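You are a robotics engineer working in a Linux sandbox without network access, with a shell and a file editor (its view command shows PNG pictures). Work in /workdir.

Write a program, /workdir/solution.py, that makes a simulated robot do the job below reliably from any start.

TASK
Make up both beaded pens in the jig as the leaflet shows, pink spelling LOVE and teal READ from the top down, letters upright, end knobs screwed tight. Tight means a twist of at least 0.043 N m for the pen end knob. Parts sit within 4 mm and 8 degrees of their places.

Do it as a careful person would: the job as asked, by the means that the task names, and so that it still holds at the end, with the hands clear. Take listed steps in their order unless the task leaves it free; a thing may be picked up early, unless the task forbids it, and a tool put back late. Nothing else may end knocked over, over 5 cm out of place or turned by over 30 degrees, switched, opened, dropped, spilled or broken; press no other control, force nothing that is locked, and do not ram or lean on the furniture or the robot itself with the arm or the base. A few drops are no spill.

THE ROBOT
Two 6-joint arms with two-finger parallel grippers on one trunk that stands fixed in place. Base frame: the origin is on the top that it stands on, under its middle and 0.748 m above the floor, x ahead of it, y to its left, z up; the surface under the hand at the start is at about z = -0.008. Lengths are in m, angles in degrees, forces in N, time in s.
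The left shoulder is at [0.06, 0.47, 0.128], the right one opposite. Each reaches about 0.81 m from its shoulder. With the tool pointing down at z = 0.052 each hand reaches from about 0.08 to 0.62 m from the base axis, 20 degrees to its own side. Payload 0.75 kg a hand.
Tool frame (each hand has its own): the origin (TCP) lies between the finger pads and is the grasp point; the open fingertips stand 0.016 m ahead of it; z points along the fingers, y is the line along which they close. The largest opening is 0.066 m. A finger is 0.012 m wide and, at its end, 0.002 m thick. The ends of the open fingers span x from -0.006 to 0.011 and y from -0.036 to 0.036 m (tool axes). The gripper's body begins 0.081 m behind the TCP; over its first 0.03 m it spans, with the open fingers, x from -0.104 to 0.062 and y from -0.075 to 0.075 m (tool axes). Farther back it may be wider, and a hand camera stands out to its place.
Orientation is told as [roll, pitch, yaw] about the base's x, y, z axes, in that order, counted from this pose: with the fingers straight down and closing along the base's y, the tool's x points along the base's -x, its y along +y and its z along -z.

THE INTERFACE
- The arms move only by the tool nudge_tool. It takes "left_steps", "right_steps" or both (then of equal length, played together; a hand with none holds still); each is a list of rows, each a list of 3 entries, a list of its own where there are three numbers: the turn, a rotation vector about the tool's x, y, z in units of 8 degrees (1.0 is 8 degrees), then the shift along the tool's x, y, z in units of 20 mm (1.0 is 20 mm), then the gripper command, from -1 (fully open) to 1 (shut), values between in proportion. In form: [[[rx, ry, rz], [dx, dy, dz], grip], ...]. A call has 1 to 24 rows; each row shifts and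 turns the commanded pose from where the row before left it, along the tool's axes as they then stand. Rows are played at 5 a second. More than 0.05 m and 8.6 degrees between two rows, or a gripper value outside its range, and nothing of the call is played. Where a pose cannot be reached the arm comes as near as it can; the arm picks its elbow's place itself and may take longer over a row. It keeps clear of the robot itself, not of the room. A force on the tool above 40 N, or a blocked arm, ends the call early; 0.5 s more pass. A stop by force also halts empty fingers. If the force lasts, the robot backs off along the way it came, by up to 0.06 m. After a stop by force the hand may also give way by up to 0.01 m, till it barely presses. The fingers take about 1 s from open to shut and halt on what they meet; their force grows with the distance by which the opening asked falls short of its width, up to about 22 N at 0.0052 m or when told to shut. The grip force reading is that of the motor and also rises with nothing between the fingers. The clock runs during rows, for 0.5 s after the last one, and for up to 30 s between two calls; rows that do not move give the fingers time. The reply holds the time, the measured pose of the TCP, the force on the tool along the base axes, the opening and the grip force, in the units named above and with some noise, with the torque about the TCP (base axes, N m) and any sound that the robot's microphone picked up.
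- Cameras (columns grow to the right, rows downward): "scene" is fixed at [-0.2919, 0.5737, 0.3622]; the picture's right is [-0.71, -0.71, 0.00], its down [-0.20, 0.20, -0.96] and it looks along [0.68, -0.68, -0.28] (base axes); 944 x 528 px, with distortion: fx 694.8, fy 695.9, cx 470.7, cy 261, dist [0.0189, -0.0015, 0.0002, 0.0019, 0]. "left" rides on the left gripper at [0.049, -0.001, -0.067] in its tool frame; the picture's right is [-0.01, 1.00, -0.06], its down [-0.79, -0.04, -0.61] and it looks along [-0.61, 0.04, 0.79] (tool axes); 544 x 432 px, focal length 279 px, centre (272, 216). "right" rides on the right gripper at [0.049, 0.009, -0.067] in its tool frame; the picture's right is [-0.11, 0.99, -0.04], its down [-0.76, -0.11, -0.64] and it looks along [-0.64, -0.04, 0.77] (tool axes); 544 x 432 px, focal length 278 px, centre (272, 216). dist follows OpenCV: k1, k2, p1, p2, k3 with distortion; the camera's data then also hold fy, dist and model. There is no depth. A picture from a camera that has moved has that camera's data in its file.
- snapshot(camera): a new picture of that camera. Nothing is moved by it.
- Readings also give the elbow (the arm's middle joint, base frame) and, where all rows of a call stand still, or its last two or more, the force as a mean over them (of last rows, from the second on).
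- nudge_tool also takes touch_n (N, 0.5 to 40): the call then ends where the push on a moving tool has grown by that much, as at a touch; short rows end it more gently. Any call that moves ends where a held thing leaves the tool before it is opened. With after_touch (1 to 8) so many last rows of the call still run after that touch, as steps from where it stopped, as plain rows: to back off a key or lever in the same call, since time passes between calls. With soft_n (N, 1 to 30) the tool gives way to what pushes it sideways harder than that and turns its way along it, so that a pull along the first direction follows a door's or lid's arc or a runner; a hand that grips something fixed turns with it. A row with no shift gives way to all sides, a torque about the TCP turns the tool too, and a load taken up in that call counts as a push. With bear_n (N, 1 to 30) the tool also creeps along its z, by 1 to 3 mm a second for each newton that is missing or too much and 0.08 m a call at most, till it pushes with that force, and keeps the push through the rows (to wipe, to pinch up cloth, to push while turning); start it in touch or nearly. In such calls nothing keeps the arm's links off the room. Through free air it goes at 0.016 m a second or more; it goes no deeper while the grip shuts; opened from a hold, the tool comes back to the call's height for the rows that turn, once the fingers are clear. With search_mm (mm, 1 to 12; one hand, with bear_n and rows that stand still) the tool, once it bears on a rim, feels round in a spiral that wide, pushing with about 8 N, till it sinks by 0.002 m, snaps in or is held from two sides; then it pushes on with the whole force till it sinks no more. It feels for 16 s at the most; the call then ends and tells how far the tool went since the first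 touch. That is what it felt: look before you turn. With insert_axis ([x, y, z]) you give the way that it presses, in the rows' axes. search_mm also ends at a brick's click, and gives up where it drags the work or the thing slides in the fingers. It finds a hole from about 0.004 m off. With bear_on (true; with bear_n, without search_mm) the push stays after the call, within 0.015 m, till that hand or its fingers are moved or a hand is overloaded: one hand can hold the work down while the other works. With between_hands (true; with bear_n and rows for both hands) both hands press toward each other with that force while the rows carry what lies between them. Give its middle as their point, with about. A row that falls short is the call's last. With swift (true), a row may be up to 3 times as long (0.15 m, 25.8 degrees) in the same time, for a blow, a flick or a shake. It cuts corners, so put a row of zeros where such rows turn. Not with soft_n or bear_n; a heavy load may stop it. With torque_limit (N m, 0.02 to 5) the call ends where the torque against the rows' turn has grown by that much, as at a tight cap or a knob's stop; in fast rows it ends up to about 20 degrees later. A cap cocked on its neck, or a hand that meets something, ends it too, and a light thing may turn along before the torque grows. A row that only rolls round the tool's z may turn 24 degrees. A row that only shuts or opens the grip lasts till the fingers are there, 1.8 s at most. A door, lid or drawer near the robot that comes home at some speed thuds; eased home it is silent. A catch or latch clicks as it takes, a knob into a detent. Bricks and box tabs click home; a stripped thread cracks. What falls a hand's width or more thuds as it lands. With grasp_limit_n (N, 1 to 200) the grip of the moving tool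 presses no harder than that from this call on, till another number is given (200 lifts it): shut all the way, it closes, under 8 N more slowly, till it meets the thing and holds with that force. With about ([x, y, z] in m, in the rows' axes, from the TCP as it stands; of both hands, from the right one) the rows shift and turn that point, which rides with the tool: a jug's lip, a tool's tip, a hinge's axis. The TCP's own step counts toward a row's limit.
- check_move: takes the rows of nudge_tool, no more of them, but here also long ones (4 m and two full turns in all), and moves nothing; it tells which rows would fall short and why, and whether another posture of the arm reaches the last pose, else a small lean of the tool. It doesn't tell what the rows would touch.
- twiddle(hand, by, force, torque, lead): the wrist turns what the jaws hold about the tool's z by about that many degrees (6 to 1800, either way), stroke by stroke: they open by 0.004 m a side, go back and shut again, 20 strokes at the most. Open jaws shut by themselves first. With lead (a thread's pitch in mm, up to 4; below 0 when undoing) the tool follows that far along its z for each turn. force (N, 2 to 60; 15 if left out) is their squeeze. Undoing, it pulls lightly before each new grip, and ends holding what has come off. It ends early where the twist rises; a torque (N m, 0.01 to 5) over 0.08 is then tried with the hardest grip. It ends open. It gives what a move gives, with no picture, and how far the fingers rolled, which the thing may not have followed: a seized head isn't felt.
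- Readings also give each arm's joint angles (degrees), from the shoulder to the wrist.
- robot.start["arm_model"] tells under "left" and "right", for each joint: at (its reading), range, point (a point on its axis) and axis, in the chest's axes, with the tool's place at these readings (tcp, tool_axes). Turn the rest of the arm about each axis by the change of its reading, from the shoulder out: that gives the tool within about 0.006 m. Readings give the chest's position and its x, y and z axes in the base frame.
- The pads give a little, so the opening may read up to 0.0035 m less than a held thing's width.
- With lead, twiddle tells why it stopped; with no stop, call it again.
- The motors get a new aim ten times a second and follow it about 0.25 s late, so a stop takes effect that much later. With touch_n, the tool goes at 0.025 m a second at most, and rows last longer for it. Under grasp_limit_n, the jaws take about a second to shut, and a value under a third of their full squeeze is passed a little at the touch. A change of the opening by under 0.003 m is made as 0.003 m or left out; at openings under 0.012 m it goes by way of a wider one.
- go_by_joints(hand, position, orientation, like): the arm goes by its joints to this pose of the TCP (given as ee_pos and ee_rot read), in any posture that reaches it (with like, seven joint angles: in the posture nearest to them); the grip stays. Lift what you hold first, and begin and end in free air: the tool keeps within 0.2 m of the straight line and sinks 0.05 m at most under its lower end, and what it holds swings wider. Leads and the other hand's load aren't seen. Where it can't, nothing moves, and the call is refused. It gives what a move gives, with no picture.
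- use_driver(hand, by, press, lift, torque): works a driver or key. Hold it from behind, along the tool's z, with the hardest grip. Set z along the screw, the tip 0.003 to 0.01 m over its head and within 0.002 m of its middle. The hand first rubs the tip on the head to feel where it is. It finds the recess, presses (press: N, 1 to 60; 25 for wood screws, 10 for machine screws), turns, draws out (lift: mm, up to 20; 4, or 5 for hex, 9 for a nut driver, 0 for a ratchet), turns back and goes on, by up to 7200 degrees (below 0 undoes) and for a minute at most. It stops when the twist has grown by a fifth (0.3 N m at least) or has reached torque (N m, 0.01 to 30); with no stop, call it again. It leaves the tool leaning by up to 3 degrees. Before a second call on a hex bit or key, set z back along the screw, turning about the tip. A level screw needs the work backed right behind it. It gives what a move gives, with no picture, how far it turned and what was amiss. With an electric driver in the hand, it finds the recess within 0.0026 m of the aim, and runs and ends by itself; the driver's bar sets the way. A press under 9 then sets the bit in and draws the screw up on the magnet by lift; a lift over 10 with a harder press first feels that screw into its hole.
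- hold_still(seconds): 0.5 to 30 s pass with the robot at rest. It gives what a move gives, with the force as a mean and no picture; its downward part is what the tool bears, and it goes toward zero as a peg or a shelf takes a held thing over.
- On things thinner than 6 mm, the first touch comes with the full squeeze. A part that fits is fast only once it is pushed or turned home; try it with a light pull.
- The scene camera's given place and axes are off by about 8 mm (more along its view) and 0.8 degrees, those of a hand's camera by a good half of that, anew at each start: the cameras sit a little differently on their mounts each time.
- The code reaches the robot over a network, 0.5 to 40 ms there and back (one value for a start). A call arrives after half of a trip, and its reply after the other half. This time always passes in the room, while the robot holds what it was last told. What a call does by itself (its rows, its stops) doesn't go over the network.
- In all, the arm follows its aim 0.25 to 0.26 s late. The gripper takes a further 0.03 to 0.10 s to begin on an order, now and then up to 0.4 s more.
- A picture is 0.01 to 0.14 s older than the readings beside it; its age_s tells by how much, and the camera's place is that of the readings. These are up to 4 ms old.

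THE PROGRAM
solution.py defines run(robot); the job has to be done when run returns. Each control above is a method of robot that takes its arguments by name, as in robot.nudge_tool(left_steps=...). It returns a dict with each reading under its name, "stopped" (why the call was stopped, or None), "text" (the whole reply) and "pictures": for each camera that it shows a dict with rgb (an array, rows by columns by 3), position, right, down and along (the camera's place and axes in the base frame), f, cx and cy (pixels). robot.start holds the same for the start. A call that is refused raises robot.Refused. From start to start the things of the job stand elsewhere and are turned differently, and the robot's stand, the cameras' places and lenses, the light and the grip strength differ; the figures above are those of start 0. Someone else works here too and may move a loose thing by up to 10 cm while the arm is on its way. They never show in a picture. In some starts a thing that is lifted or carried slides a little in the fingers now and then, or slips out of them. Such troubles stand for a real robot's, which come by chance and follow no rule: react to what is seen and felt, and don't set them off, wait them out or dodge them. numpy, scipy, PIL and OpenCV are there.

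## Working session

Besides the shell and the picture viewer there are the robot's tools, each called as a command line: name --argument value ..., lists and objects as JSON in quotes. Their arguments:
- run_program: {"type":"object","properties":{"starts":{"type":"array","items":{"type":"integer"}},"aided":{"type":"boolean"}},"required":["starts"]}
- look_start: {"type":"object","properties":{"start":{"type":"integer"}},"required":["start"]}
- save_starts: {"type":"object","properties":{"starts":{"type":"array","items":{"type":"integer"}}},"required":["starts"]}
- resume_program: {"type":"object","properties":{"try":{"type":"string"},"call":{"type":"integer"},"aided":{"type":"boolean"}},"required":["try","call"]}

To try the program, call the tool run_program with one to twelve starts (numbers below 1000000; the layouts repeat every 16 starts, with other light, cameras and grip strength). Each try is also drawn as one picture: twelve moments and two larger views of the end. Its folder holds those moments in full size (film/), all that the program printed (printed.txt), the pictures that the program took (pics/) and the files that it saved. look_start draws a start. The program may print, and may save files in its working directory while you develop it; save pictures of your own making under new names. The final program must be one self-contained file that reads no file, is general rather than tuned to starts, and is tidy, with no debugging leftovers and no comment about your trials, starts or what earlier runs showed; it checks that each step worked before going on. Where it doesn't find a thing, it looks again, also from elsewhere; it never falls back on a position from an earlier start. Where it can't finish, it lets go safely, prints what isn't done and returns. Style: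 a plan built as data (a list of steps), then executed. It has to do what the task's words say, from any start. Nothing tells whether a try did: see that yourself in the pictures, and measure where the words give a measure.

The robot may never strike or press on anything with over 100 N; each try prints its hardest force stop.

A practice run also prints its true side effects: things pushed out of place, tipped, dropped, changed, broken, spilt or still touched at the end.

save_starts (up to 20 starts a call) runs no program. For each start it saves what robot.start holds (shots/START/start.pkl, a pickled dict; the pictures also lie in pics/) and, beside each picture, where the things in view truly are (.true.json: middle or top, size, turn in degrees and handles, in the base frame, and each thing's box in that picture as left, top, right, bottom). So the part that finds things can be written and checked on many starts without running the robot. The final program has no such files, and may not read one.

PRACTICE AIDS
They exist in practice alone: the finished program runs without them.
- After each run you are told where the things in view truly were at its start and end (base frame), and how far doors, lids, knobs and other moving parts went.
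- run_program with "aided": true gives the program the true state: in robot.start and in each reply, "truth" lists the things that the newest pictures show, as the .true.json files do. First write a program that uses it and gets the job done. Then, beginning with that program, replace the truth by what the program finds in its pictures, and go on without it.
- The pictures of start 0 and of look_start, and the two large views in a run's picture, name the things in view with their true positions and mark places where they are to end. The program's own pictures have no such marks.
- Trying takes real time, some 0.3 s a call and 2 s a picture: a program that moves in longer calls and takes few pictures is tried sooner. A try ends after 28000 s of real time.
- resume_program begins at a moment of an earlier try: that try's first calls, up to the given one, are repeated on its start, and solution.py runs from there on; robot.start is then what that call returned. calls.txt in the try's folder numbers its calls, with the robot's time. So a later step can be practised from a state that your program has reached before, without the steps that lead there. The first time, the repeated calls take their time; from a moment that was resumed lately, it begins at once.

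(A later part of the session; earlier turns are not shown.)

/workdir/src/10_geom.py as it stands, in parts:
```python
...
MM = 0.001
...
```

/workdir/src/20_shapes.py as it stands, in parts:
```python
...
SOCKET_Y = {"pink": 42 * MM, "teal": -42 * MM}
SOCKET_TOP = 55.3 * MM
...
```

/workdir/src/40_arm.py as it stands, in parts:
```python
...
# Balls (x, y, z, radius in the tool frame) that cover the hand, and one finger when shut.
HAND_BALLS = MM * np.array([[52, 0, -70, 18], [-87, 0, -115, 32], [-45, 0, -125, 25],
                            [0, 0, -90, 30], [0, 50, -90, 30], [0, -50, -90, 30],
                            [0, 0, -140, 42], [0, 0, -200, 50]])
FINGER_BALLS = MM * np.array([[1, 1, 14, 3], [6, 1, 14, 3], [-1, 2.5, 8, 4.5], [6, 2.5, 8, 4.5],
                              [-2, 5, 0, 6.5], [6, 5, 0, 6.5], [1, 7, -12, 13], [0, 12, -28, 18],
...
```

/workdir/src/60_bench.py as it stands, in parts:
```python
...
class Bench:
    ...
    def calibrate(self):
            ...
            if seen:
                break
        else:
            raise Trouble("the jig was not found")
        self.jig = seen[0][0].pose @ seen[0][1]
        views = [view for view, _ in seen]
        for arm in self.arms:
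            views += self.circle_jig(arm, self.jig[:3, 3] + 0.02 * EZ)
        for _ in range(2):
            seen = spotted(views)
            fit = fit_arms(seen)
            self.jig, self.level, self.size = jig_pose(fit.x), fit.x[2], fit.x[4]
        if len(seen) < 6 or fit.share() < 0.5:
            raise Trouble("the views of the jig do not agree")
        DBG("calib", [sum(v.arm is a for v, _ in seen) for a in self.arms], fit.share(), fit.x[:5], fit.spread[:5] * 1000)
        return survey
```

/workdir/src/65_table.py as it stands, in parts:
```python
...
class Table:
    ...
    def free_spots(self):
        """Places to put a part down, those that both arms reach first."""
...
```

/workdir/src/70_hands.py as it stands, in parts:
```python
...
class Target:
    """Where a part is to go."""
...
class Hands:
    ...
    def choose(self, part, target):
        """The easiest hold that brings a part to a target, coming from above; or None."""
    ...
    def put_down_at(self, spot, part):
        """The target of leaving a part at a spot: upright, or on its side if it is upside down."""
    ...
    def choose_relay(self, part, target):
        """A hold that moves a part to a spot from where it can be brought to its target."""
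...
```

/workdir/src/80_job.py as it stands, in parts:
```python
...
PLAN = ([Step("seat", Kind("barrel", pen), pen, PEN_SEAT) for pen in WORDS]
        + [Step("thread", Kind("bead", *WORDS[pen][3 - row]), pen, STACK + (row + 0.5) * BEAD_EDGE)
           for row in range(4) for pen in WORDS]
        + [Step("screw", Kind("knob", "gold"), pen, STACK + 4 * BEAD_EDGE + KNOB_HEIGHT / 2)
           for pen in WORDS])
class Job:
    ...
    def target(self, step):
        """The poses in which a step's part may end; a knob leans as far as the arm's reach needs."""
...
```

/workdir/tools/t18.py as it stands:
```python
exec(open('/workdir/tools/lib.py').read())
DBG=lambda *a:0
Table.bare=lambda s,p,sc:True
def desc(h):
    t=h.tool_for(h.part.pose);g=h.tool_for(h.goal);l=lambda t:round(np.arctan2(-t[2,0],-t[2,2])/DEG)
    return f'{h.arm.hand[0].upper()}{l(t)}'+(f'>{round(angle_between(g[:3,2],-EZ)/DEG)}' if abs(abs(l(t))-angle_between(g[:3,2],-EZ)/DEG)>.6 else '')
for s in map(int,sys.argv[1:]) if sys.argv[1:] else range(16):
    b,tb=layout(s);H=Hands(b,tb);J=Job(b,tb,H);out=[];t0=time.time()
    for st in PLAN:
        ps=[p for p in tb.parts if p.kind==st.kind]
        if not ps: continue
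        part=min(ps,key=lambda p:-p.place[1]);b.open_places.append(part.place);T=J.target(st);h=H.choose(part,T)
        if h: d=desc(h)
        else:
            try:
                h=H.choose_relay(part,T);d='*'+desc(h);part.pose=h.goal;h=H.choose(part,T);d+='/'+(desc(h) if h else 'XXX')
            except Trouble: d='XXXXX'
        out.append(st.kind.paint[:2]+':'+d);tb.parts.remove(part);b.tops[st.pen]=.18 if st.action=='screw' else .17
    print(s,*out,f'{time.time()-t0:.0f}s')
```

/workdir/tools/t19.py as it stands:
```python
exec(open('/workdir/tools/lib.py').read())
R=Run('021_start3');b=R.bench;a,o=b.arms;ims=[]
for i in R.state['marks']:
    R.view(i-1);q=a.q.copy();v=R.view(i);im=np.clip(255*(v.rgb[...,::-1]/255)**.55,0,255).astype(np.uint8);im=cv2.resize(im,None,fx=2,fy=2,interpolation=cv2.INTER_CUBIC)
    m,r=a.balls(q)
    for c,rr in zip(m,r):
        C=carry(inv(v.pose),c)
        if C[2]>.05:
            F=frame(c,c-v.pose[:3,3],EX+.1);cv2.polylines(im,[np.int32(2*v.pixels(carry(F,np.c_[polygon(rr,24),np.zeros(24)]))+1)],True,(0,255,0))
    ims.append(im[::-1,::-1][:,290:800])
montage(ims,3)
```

resume_program --try "013_start3" --call 88

```text
start 3: the program ran to its end; ended at 184 s after 17 calls; force stops 0; side effects: none; picture: runs/021_start3/film.png
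truly, at the start (base frame, m): pink pen barrel middle [0.251, 0.244, 0.012], turned 82.0 degrees; white letter bead middle [0.322, -0.133, 0.001], turned -158.0 degrees; purple letter bead middle [0.361, 0.133, 0.001], turned -132.0 degrees; orange letter bead middle [0.422, -0.179, 0.001], turned 169.0 degrees; red letter bead middle [0.446, -0.059, 0.001], turned 126.0 degrees; teal pen barrel middle [0.296, 0.222, 0.012], turned 67.0 degrees; green letter bead middle [0.37, -0.159, 0.001], turned 126.0 degrees; yellow letter bead middle [0.522, -0.216, 0.001], turned 26.0 degrees; white letter bead middle [0.4, -0.079, 0.001], turned 18.0 degrees; blue letter bead middle [0.305, 0.123, 0.001], turned -104.0 degrees; pen end knob middle [0.407, 0.107, 0.002], turned -91.0 degrees; pen end knob middle [0.068, 0.193, 0.002], turned -32.0 degrees; pen rest middle [0.284, 0.253, 0.001], turned -110.0 degrees; leaflet middle [0.594, 0.099, 0.126], turned -84.0 degrees; flower type block middle [0.256, 0.438, 0.005], turned -100.0 degrees; letter b type block middle [0.312, 0.47, 0.005], turned -101.0 degrees
truly, at the end (base frame, m): pink pen barrel middle [0.251, 0.244, 0.012], turned 82.0 degrees; white letter bead middle [0.322, -0.133, 0.001], turned -158.0 degrees; purple letter bead middle [0.361, 0.133, 0.001], turned -132.0 degrees; orange letter bead middle [0.422, -0.179, 0.001], turned 169.0 degrees; red letter bead middle [0.446, -0.059, 0.001], turned 126.0 degrees; teal pen barrel middle [0.296, 0.222, 0.012], turned 67.0 degrees; green letter bead middle [0.37, -0.159, 0.001], turned 126.0 degrees; yellow letter bead middle [0.522, -0.216, 0.001], turned 26.0 degrees; white letter bead middle [0.4, -0.079, 0.001], turned 18.0 degrees; blue letter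 bead middle [0.305, 0.123, 0.001], turned -104.0 degrees; pen end knob middle [0.407, 0.107, 0.002], turned -91.0 degrees; pen end knob middle [0.068, 0.193, 0.002], turned -32.0 degrees; pen rest middle [0.284, 0.253, 0.001], turned -110.0 degrees; leaflet middle [0.594, 0.099, 0.126], turned -84.0 degrees; flower type block middle [0.256, 0.438, 0.005], turned -100.0 degrees; letter i type block middle [0.187, 0.446, 0.006], turned -94.0 degrees
```

```bash
cd /workdir && cat runs/021_start3/dbg.txt; python tools/t19.py
```

```text
#17 SAVED state.pkl
```

View /workdir/v/a.png

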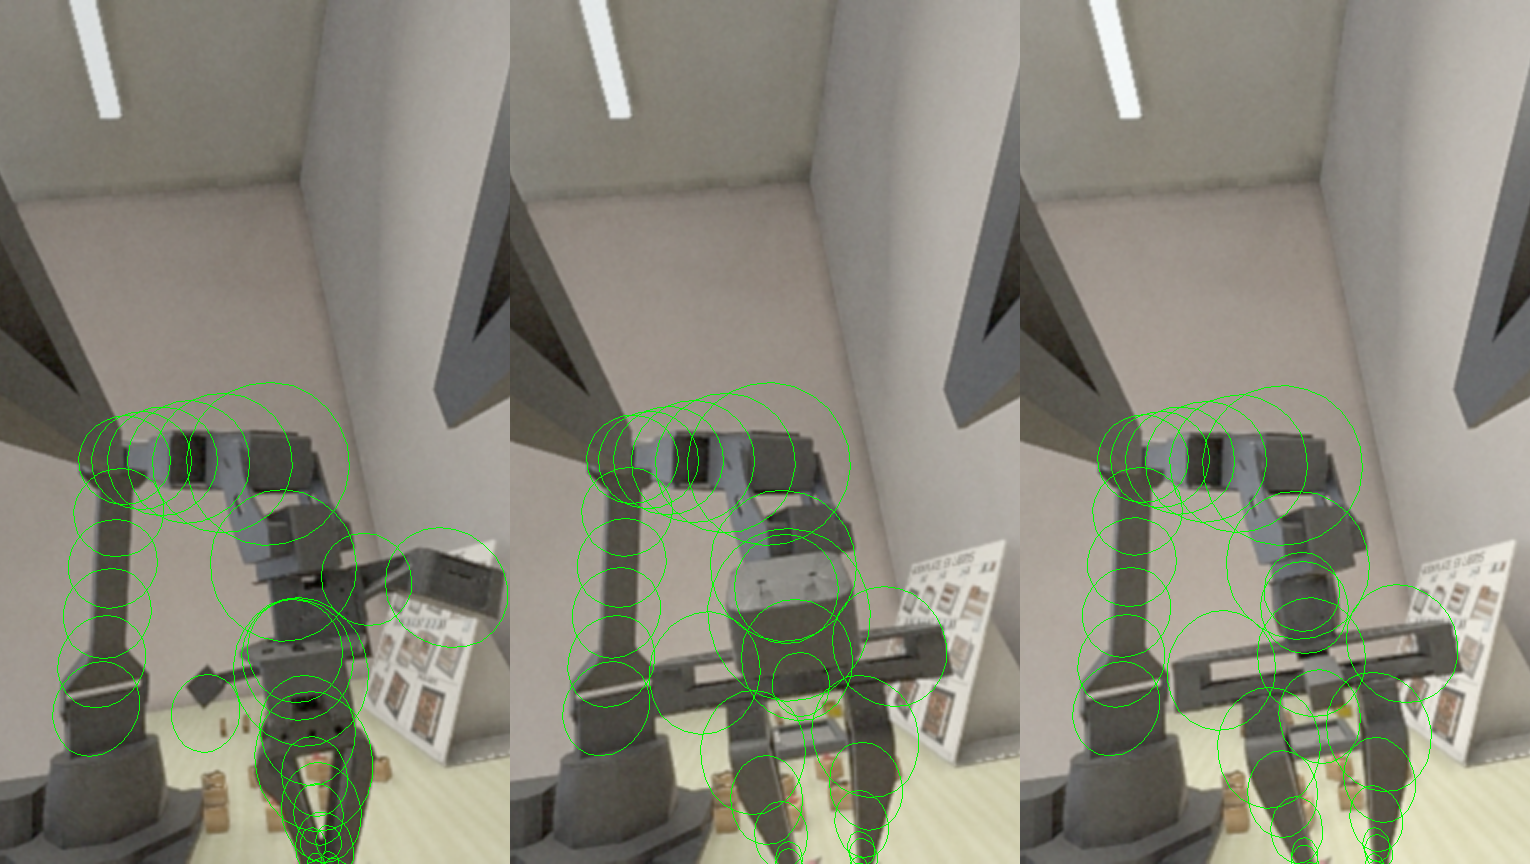

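```bash
cd /workdir && python - <<'EOF'
p='src/40_arm.py';s=open(p).read()
old=s[s.index("HAND_BALLS ="):s.index("FINGER_BALLS =")]
s=s.replace(old,'''HAND_BALLS = MM * np.array([[51, 0, -73, 16], [-90, 0, -115, 32], [-45, 0, -120, 22],
                            *([0, y, -88, 24] for y in (-61, -30, 0, 30, 61)),
                            [0, 0, -120, 30], [0, 0, -155, 38], [0, 0, -200, 42]])
''')
open(p,'w').write(s)
p='tools/t18.py';s=open(p).read()
s=s.replace('''    for st in PLAN:
''','''    for _ in range(2):
      for part in tb.parts:
        if part.kind.form=='barrel': continue
        b.open_places.append(part.place);b.tops=dict(pink=.18,teal=.18);spot=next(tb.free_spots())
        if H.choose(part,H.put_down_at(spot,part)) or H.choose(part,Target(lambda ih:[part.pose],.02)): continue
        b.tops=dict.fromkeys(SOCKET_Y,SOCKET_TOP)
        try: h=H.choose_relay(part,J.target([s_ for s_ in PLAN if s_.kind==part.kind][0]));out.append(f'({part.kind.paint[:2]}:{desc(h)})');part.pose=h.goal
        except Trouble: out.append(f'({part.kind.paint[:2]}:X)')
    b.tops=dict.fromkeys(SOCKET_Y,SOCKET_TOP)
    for st in PLAN:
''')
open(p,'w').write(s)
EOF
python tools/t18.py
```

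```text
0 (wh:R15) (pu:L5) (ye:R-15) pi:L-30>60 te:L-30>60 wh:L25 gr:R25 pu:L25 ye:R15 or:R15 wh:R25 re:R25 bl:R15 go:*L0/R0>3 go:*L0/R0 7s
1 pi:R-30>60 te:R-30>60 wh:R15 gr:R25 pu:R15 ye:R25 or:R25 wh:R25 re:R-15 bl:R25 go:R0 go:*R15/R0 4s
2 pi:L-30>60 te:L-30>60 wh:L25 gr:R15 pu:L25 ye:R15 or:R25 wh:R25 re:R25 bl:R25 go:*L15/R0 go:*L15/R0 6s
3 (re:R25) pi:L-30>60 te:L-30>60 wh:R35 gr:R25 pu:L15 ye:R25 or:R25 wh:R25 re:L15 bl:L25 go:L0 go:*L0/R0 5s
4 (wh:R15) pi:L-30>60 te:L-30>60 wh:R25 gr:R15 pu:R25 ye:R15 or:R5 wh:R25 re:R15 bl:R35 go:*L15/R0 go:R0 4s
5 (or:R15) pi:L-30>60 te:L-20>70 wh:R25 gr:R25 pu:R25 ye:R25 or:R15 wh:R15 re:R25 bl:R25 go:R0 go:R0 6s
6 (or:L15) pi:L-30>60 te:L-30>60 wh:L25 gr:R25 pu:L15 ye:R25 or:L15 wh:R25 re:R25 bl:R25 go:*L15/L0 go:*L0/R0 7s
7 (gr:R25) pi:L-20>70 te:L-30>60 wh:L15 gr:R25 pu:R-30 ye:R25 or:L25 wh:R25 re:R25 bl:R25 go:L0 go:R0 6s
8 pi:L-30>60 te:L-30>60 wh:L15 gr:R25 pu:R-30 ye:L15 or:R-30 wh:R25 re:R35 bl:R25 go:L0 go:*R15/L0>3 5s
9 pi:L-30>60 te:L-30>60 wh:L25 gr:R25 pu:L25 ye:R25 or:R25 wh:R25 re:L25 bl:R25 go:*L0/R0>4 go:*L0/R0 6s
10 pi:R-30>60 te:R-30>60 wh:R25 gr:R25 pu:R25 ye:R25 or:R25 wh:R25 re:R35 bl:R15 go:*L0/R0 go:*R-15/R0 5s
11 (or:X) (wh:X) (or:X) (wh:X) pi:L-30>60 te:L-10>80 wh:XXXXX gr:R25 pu:R-15 ye:L15 or:XXXXX wh:*L5/R25 re:R25 bl:R25 go:L0 go:*L15/R0 9s
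12 pi:L-30>60 te:L-30>60 wh:L25 gr:R25 pu:L15 ye:R25 or:R-30 wh:R25 re:*R5/L25 bl:R25 go:L0 go:*L0/XXX 18s
13 (gr:R15) pi:L-30>60 te:L-30>60 wh:L25 gr:R15 pu:R25 ye:R25 or:R25 wh:R15 re:R25 bl:R25 go:L0>1 go:*L0/R0 6s
14 (bl:R5) pi:L-30>60 te:L-30>60 wh:L35 gr:R15 pu:R25 ye:R25 or:L35 wh:R15 re:R15 bl:R15 go:*L0/R0 go:*L42/R0 5s
15 pi:L-30>60 te:L-20>70 wh:L25 gr:R25 pu:L35 or:R25 wh:R25 re:R25 bl:R25 go:L0 go:*L15/R0 4s
```

```bash
cd /workdir && ls -la . src tools exp && wc -l src/*.py && cat src/10_geom.py src/20_shapes.py
```

```text
.:
total 128
drwxr-xr-x 11 agent agent  4096 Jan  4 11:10 .
drwxr-xr-x 22 root  root   4096 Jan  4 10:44 ..
drwxr-xr-x  2 agent agent  4096 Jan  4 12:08 exp
drwxr-xr-x  2 agent agent  4096 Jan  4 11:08 old
drwxr-xr-x  2 agent agent  4096 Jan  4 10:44 pics
drwxr-xr-x 45 agent agent  4096 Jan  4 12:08 runs
drwxr-xr-x 18 agent agent  4096 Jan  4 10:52 shots
-rw-r--r--  1 agent agent 78455 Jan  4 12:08 solution.py
drwxr-xr-x  2 agent agent  4096 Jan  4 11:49 src
drwxr-xr-x  3 agent agent  4096 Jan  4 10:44 start0
drwxr-xr-x  2 agent agent  4096 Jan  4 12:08 tools
drwxr-xr-x  2 agent agent  4096 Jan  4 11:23 v

exp:
total 44
drwxr-xr-x  2 agent agent 4096 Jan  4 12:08 .
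drwxr-xr-x 11 agent agent 4096 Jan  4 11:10 ..
-rw-r--r--  1 agent agent  763 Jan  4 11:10 e1.py
-rw-r--r--  1 agent agent  765 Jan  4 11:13 e2.py
-rw-r--r--  1 agent agent 1773 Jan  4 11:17 e3.py
-rw-r--r--  1 agent agent 1314 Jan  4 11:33 e4.py
-rw-r--r--  1 agent agent  742 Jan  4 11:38 e5.py
-rw-r--r--  1 agent agent 1863 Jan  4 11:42 e6.py
-rw-r--r--  1 agent agent 1462 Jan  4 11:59 e7.py
-rw-r--r--  1 agent agent 1130 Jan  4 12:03 e8.py
-rw-r--r--  1 agent agent  398 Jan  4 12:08 e9.py

src:
total 108
drwxr-xr-x  2 agent agent  4096 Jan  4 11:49 .
drwxr-xr-x 11 agent agent  4096 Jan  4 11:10 ..
-rw-r--r--  1 agent agent  4474 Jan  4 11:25 10_geom.py
-rw-r--r--  1 agent agent  7042 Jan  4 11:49 20_shapes.py
-rw-r--r--  1 agent agent  8687 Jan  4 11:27 30_vision.py
-rw-r--r--  1 agent agent 10380 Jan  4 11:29 35_parts.py
-rw-r--r--  1 agent agent  2070 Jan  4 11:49 37_rod.py
-rw-r--r--  1 agent agent  8552 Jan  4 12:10 40_arm.py
-rw-r--r--  1 agent agent  4989 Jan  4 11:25 50_calib.py
-rw-r--r--  1 agent agent  8952 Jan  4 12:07 60_bench.py
-rw-r--r--  1 agent agent  7528 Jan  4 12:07 65_table.py
-rw-r--r--  1 agent agent  7643 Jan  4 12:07 70_hands.py
-rw-r--r--  1 agent agent  4886 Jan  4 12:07 80_job.py

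tools:
total 208
drwxr-xr-x  2 agent agent  4096 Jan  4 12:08 .
drwxr-xr-x 11 agent agent  4096 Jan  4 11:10 ..
-rw-r--r--  1 agent agent   383 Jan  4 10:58 a1.py
-rw-r--r--  1 agent agent   667 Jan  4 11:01 a2.py
-rw-r--r--  1 agent agent   701 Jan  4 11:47 build.py
-rw-r--r--  1 agent agent   826 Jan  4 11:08 c1.py
-rw-r--r--  1 agent agent  2690 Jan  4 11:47 dbg.py
-rw-r--r--  1 agent agent   877 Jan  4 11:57 drawlay.py
-rw-r--r--  1 agent agent  2942 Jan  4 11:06 f1.py
-rw-r--r--  1 agent agent  2022 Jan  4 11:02 j1.py
-rw-r--r--  1 agent agent  4297 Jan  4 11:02 j2.py
-rw-r--r--  1 agent agent  2390 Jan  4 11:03 j3.py
-rw-r--r--  1 agent agent   736 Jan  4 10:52 lay.py
-rw-r--r--  1 agent agent 54479 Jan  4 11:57 layouts.pkl
-rw-r--r--  1 agent agent  4029 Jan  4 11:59 lib.py
-rw-r--r--  1 agent agent   679 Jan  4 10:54 m.py
-rw-r--r--  1 agent agent  1440 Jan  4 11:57 mklay.py
-rw-r--r--  1 agent agent   978 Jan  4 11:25 recal.py
-rw-r--r--  1 agent agent  1169 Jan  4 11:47 s.py
-rw-r--r--  1 agent agent   645 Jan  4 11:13 t1.py
-rw-r--r--  1 agent agent  1649 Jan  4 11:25 t10.py
-rw-r--r--  1 agent agent   858 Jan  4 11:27 t11.py
-rw-r--r--  1 agent agent   712 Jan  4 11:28 t12.py
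-rw-r--r--  1 agent agent   792 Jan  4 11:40 t13.py
-rw-r--r--  1 agent agent   329 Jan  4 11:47 t14.py
-rw-r--r--  1 agent agent   943 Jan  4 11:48 t15.py
-rw-r--r--  1 agent agent   517 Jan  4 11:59 t16.py
-rw-r--r--  1 agent agent   639 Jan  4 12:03 t17.py
-rw-r--r--  1 agent agent  1701 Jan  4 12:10 t18.py
-rw-r--r--  1 agent agent   588 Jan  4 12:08 t19.py
-rw-r--r--  1 agent agent   657 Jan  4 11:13 t2.py
-rw-r--r--  1 agent agent   691 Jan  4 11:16 t3.py
-rw-r--r--  1 agent agent   483 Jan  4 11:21 t4.py
-rw-r--r--  1 agent agent  1396 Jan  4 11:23 t5.py
-rw-r--r--  1 agent agent  1777 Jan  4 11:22 t6.py
-rw-r--r--  1 agent agent   767 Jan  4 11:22 t7.py
-rw-r--r--  1 agent agent  2992 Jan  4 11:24 t8.py
-rw-r--r--  1 agent agent   760 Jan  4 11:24 t9.py
  143 src/10_geom.py
  149 src/20_shapes.py
  181 src/30_vision.py
  219 src/35_parts.py
   41 src/37_rod.py
  175 src/40_arm.py
  104 src/50_calib.py
  182 src/60_bench.py
  146 src/65_table.py
  163 src/70_hands.py
   98 src/80_job.py
 1601 total
"""Makes up two beaded pens in their jig.

The hand cameras are first set against the fingers and the jig, which tells where the
soft arms truly are. A plan of steps (barrels, beads, knobs) is then carried out; each
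step looks for its part, watches it in the fingers and checks its own result.
"""
import itertools
from dataclasses import dataclass

import cv2
import numpy as np
from numpy.linalg import inv, norm
from scipy.optimize import least_squares
from scipy.spatial.transform import Rotation

MM = 0.001
DEG = np.pi / 180
EX, EY, EZ = np.eye(3)


class Trouble(Exception):
    """Something did not work; the step in hand may be tried again."""


# ---------------------------------------------------------------- geometry

def unit(v):
    return v / np.maximum(norm(v, axis=-1, keepdims=True), 1e-12)


def wrap(angle, period=2 * np.pi):
    return (angle + period / 2) % period - period / 2


def angle_between(a, b):
    return np.arccos(np.clip(unit(a) @ unit(b), -1, 1))


def turn(axis, angle):
    """Pose(s) turned about the coordinate axis 'x', 'y' or 'z'."""
    i, j = {"x": (1, 2), "y": (2, 0), "z": (0, 1)}[axis]
    pose = np.zeros(np.shape(angle) + (4, 4)) + np.eye(4)
    pose[..., i, i] = pose[..., j, j] = np.cos(angle)
    pose[..., j, i] = np.sin(angle)
    pose[..., i, j] = -pose[..., j, i]
    return pose


def shift(offset):
    pose = np.eye(4)
    pose[:3, 3] = offset
    return pose


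def screw(six):
    """Pose from a shift and a rotation vector."""
    pose = shift(six[:3])
    pose[:3, :3] = cv2.Rodrigues(np.array(six[3:6], float))[0]
    return pose


def scaled(factor):
    return np.diag([factor, factor, factor, 1.0])


def carry(pose, points):
    return points @ pose[:3, :3].T + pose[:3, 3]


def rotvec(pose):
    return Rotation.from_matrix(pose[:3, :3]).as_rotvec()


def pose_error(goal, pose):
    """Shift and rotation vector, in base axes, that lead from pose to goal."""
    return np.r_[goal[:3, 3] - pose[:3, 3], rotvec(goal @ inv(pose))]


def frame(origin, z_axis, x_hint):
    pose = shift(origin)
    z_axis = unit(z_axis)
    y_axis = unit(np.cross(z_axis, x_hint))
    pose[:3, :3] = np.c_[np.cross(y_axis, z_axis), y_axis, z_axis]
    return pose


def heading_of(vector):
    return np.arctan2(vector[1], vector[0])


# ---------------------------------------------------------------- the arms' build

SIDE = {"left": 1, "right": -1}
UPPER_ARM = np.array([0.05955, 0, 0.3])
FOREARM = 0.3
WRIST_TO_TCP = 0.1997
JOINT_RANGE = DEG * np.array([[-150, -85, 24, -165, 14, -168], [150, 67, 165, 165, 121, 168]])
TIPS = np.array([0.003, 0, 0.016])     # the middle between the fingertips, tool frame


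def shoulder(hand):
    return np.array([0.06, 0.47 * SIDE[hand], 0.128])


def links(hand, q):
    """Poses of the shoulder, elbow, wrist and TCP for joint angles (..., 6)."""
    q = np.moveaxis(q, -1, 0)
    s = -SIDE[hand]
    upper = shift(shoulder(hand)) @ turn("z", s * q[0]) @ turn("y", q[1])
    elbow = upper @ shift(UPPER_ARM) @ turn("y", q[2])
    wrist = elbow @ shift(FOREARM * EZ) @ turn("z", s * q[3]) @ turn("y", q[4])
    return upper, elbow, wrist, wrist @ turn("z", s * q[5]) @ shift(WRIST_TO_TCP * EZ)


def forward(hand, q):
    return links(hand, q)[3]


def inverse(hand, pose):
    """Joint angles for a TCP pose; beyond reach they are those of a straight elbow."""
    s = -SIDE[hand]
    wrist = pose[:3, 3] - WRIST_TO_TCP * pose[:3, 2] - shoulder(hand)
    upper, crank = norm(UPPER_ARM), np.arctan2(UPPER_ARM[0], UPPER_ARM[2])
    cosine = (wrist @ wrist - upper ** 2 - FOREARM ** 2) / (2 * upper * FOREARM)
    bend = np.arccos(np.clip(cosine, -1, 1))
    dip = (np.arctan2(norm(wrist[:2]), wrist[2])
           - np.arctan2(FOREARM * np.sin(bend), upper + FOREARM * np.cos(bend)))
    rest = (turn("z", heading_of(wrist)) @ turn("y", dip + bend)).T @ pose
    return np.array([s * heading_of(wrist), dip - crank, bend + crank,
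                     s * heading_of(rest[:2, 2]), np.arccos(np.clip(rest[2, 2], -1, 1)),
                     s * np.arctan2(rest[2, 1], -rest[2, 0])])


def joint_room(q):
    """How far the joints stay inside their working range; negative outside it."""
    return min(np.min(q - JOINT_RANGE[0]), np.min(JOINT_RANGE[1] - q))


def hand_pose(tips, heading, lean=0.0):
    """Tool pose with the fingertips at a point, pointing down and leaning toward a heading."""
    return shift(tips) @ turn("z", heading) @ turn("y", np.pi - lean) @ shift(-TIPS)


# ---------------------------------------------------------------- shapes
# Sizes are nominal: the whole set is larger or smaller by one factor, measured on the jig.

SOCKET_Y = {"pink": 42 * MM, "teal": -42 * MM}
SOCKET_TOP = 55.3 * MM
SOCKET_RADIUS = 13.8 * MM
PLATE = MM * np.array([[-41.4, -79.3, 0], [33.0, 79.3, 13.5]])
BEAD_EDGE, BEAD_HOLE = 14.6 * MM, 2.68 * MM
KNOB_RADIUS, KNOB_HEIGHT = 7.55 * MM, 17 * MM
ROD_RADIUS = 2 * MM
PEN_SEAT = 65 * MM                             # a seated barrel's middle, above the table
COLLAR_END, ROD_END = 37.5 * MM, 104 * MM      # along a pen from its barrel's middle
LABEL_X, LABEL_HALF = -30.85 * MM, MM * np.array([6.95, 22.85])


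def rectangle(low, high):
    return np.array([[low[0], low[1]], [high[0], low[1]], [high[0], high[1]], [low[0], high[1]]])


def polygon(radius, corners, centre=(0, 0)):
    angles = np.arange(corners) * 2 * np.pi / corners
    return np.c_[np.cos(angles), np.sin(angles)] * radius + centre


def prism_corners(outline, bottom, top):
    return np.array([[*point, z] for point in outline for z in (bottom, top)])


def sides_of(outline):
    """Start, end and outward normal of each side of an anticlockwise polygon."""
    return [(a, b, unit(np.array([b[1] - a[1], a[0] - b[0], 0])))
            for a, b in zip(outline, np.roll(outline, -1, 0))]


def level_edges(outline, z, faces):
    """Edges round a polygon; faces(normal) gives the normals of the faces that meet there."""
    return [([*a, z], [*b, z], *faces(normal)) for a, b, normal in sides_of(outline)]


def upright_edges(outline, bottom, top):
    sides = sides_of(outline)
    return [([*a, bottom], [*a, top], normal, sides[i - 1][2])
            for i, (a, _, normal) in enumerate(sides)]


class Faceted:
    """A shape of straight edges, each given by its ends and the normals of its two faces."""

    def __init__(self, edges, step, margin=0.0, creases=1.0):
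        rows = []
        for a, b, first, second in np.array(edges, float):
            count = max(1, round(norm(b - a) / step))
            for t in margin + (1 - 2 * margin) * (np.arange(count) + 0.5) / count:
                rows.append([a + t * (b - a), unit(b - a), first, second])
        self.points, self.tangents, self.first, self.second = np.swapaxes(rows, 0, 1)
        self.creases = creases

    def outline(self, eye):
        """Edge points seen from eye: places, tangents, outward (on the rim) and weights."""
        sight = unit(eye - self.points)
        facing = np.c_[(sight * self.first).sum(1), (sight * self.second).sum(1)]
        rim = facing.min(1) < 0
        weight = np.where(rim, 1.0, self.creases) * (facing.max(1) > 0.12)
        return self.points, self.tangents, (self.first + self.second) * rim[:, None], weight


class Convex:
    """A convex shape given by its corners, with edges that may be seen on its faces."""

    def __init__(self, corners, count, markings=None):
        self.corners, self.count, self.markings = corners, count, markings
        self.middle = corners.mean(0)

    def outline(self, eye):
        seen = carry(inv(frame(eye, self.middle - eye, np.array([0.5, 0.7, 0.2]))), self.corners)
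        flat = seen[:, :2] / seen[:, 2:]
        loop = cv2.convexHull(np.float32(1000 * flat), returnPoints=False).ravel()
        loop = np.r_[loop, loop[0]]
        run = np.r_[0, np.cumsum(norm(np.diff(flat[loop], axis=0), axis=1))]
        at = np.interp((np.arange(self.count) + 0.5) / self.count * run[-1], run, range(len(run)))
        first, second = self.corners[loop[at.astype(int)]], self.corners[loop[at.astype(int) + 1]]
        points = first + (second - first) * (at % 1)[:, None]
        outward = unit(np.cross(second - first, points - eye))
        rim = (points, np.cross(outward, unit(points - eye)), outward, np.ones(self.count))
        if self.markings is None:
            return rim
        return tuple(np.concatenate(pair) for pair in zip(rim, self.markings.outline(eye)))


def turned(profile, corners=24):
    """Corners of a shape turned about z from a profile of (radius, height) in mm."""
    return MM * np.vstack([np.c_[polygon(radius, corners), np.full(corners, height)]
                           for radius, height in profile])


def bead_shape(edge=BEAD_EDGE, rounding=0.9 * MM, hole=BEAD_HOLE):
    """A cube with rounded edges and a hole along z, about its middle."""
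    signs = np.array(list(itertools.product((1, -1), repeat=3)))
    corner = edge / 2 + rounding * (unit(np.maximum(signs[:-1], 0)) - 1)
    mouths = [side for up in (1, -1) for side in
              level_edges(polygon(hole, 14), up * edge / 2, lambda n: (up * EZ, up * EZ))]
    return Convex((signs[:, None] * corner).reshape(-1, 3), 48, Faceted(mouths, 1.0))


def finger_shape(side):
    """The edges by which a finger's end stands out in its own camera."""
    near, tip, tip_in, tip_far, far = MM * np.array(
        [[14.3, 14.99, -14], [8.3, 1.73, 16], [8.3, -0.06, 16], [-1.53, -0.06, 16.1],
         [-12.39, 2.97, -14]]) * [1, side, 1]
    toward_camera = unit(np.array([0.55, 0, -0.8]))
    edges = [(a, b, toward_camera + 0.1 * outward, 0.1 * outward - toward_camera)
             for a, b, outward in ((near, tip, EX + side * EY), (tip_in, tip_far, -side * EY),
                                   (tip_far, far, -side * EY))]
    return Faceted(edges, 2 * MM, margin=0.06)


def finger_hulls(width):
    """Convex pieces (corner points, tool frame) that cover both fingers."""
    sections = MM * np.array([
        [[8.4, -0.1, 16], [8.4, 1.8, 16], [-1.6, -0.1, 16.1], [-1.6, 1.8, 16]],
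        [[17.6, 4.5, -30], [17.6, 22.1, -30], [-18.2, 4.5, -30], [-18.2, 22, -30]],
        [[31, 6, -48], [31, 28, -48], [-29, 7, -58], [-29, 28, -58]]])
    return [(np.vstack(sections[i:i + 2]) + width / 2 * EY) * [1, side, 1]
            for side in (1, -1) for i in (0, 1)]


def socket_shape():
    outer = polygon(SOCKET_RADIUS, 6)
    edges = (level_edges(outer, SOCKET_TOP, lambda n: (EZ, n))
             + level_edges(outer, PLATE[1, 2], lambda n: (n, -EZ))
             + upright_edges(outer, PLATE[1, 2], SOCKET_TOP)
             + level_edges(polygon(9.4 * MM, 6), SOCKET_TOP, lambda n: (EZ, EZ)))
    return Faceted(edges, 3 * MM, margin=0.1, creases=0.6)


BEAD = bead_shape()
KNOB = Convex(turned([(7.2, -8.5), (7.55, -8), (7.55, 4), (6.6, 6), (4.2, 7.7), (1.5, 8.5)]), 48)
BARREL = Convex(turned([(5.3, -34), (7, -30), (7, 33)], 6), 90)
FINGERS = {side: finger_shape(side) for side in (1, -1)}
SOCKET = socket_shape()
SOCKET_HULL = prism_corners(polygon(SOCKET_RADIUS, 6), PLATE[1, 2], SOCKET_TOP)
PLATE_HULL = prism_corners(rectangle(*PLATE), *PLATE[:, 2])
PLATE_SHAPE = Faceted(level_edges(rectangle(*PLATE), PLATE[1, 2], lambda n: (EZ, n))
                      + level_edges(rectangle(*PLATE), 0, lambda n: (n, -EZ)),
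                      4 * MM, margin=0.04, creases=0)
LABEL = Faceted(level_edges(rectangle(-LABEL_HALF, LABEL_HALF), PLATE[1, 2],
                            lambda n: (EZ + 0.01 * n, 0.01 * n - EZ)), 3 * MM, margin=0.05)
```

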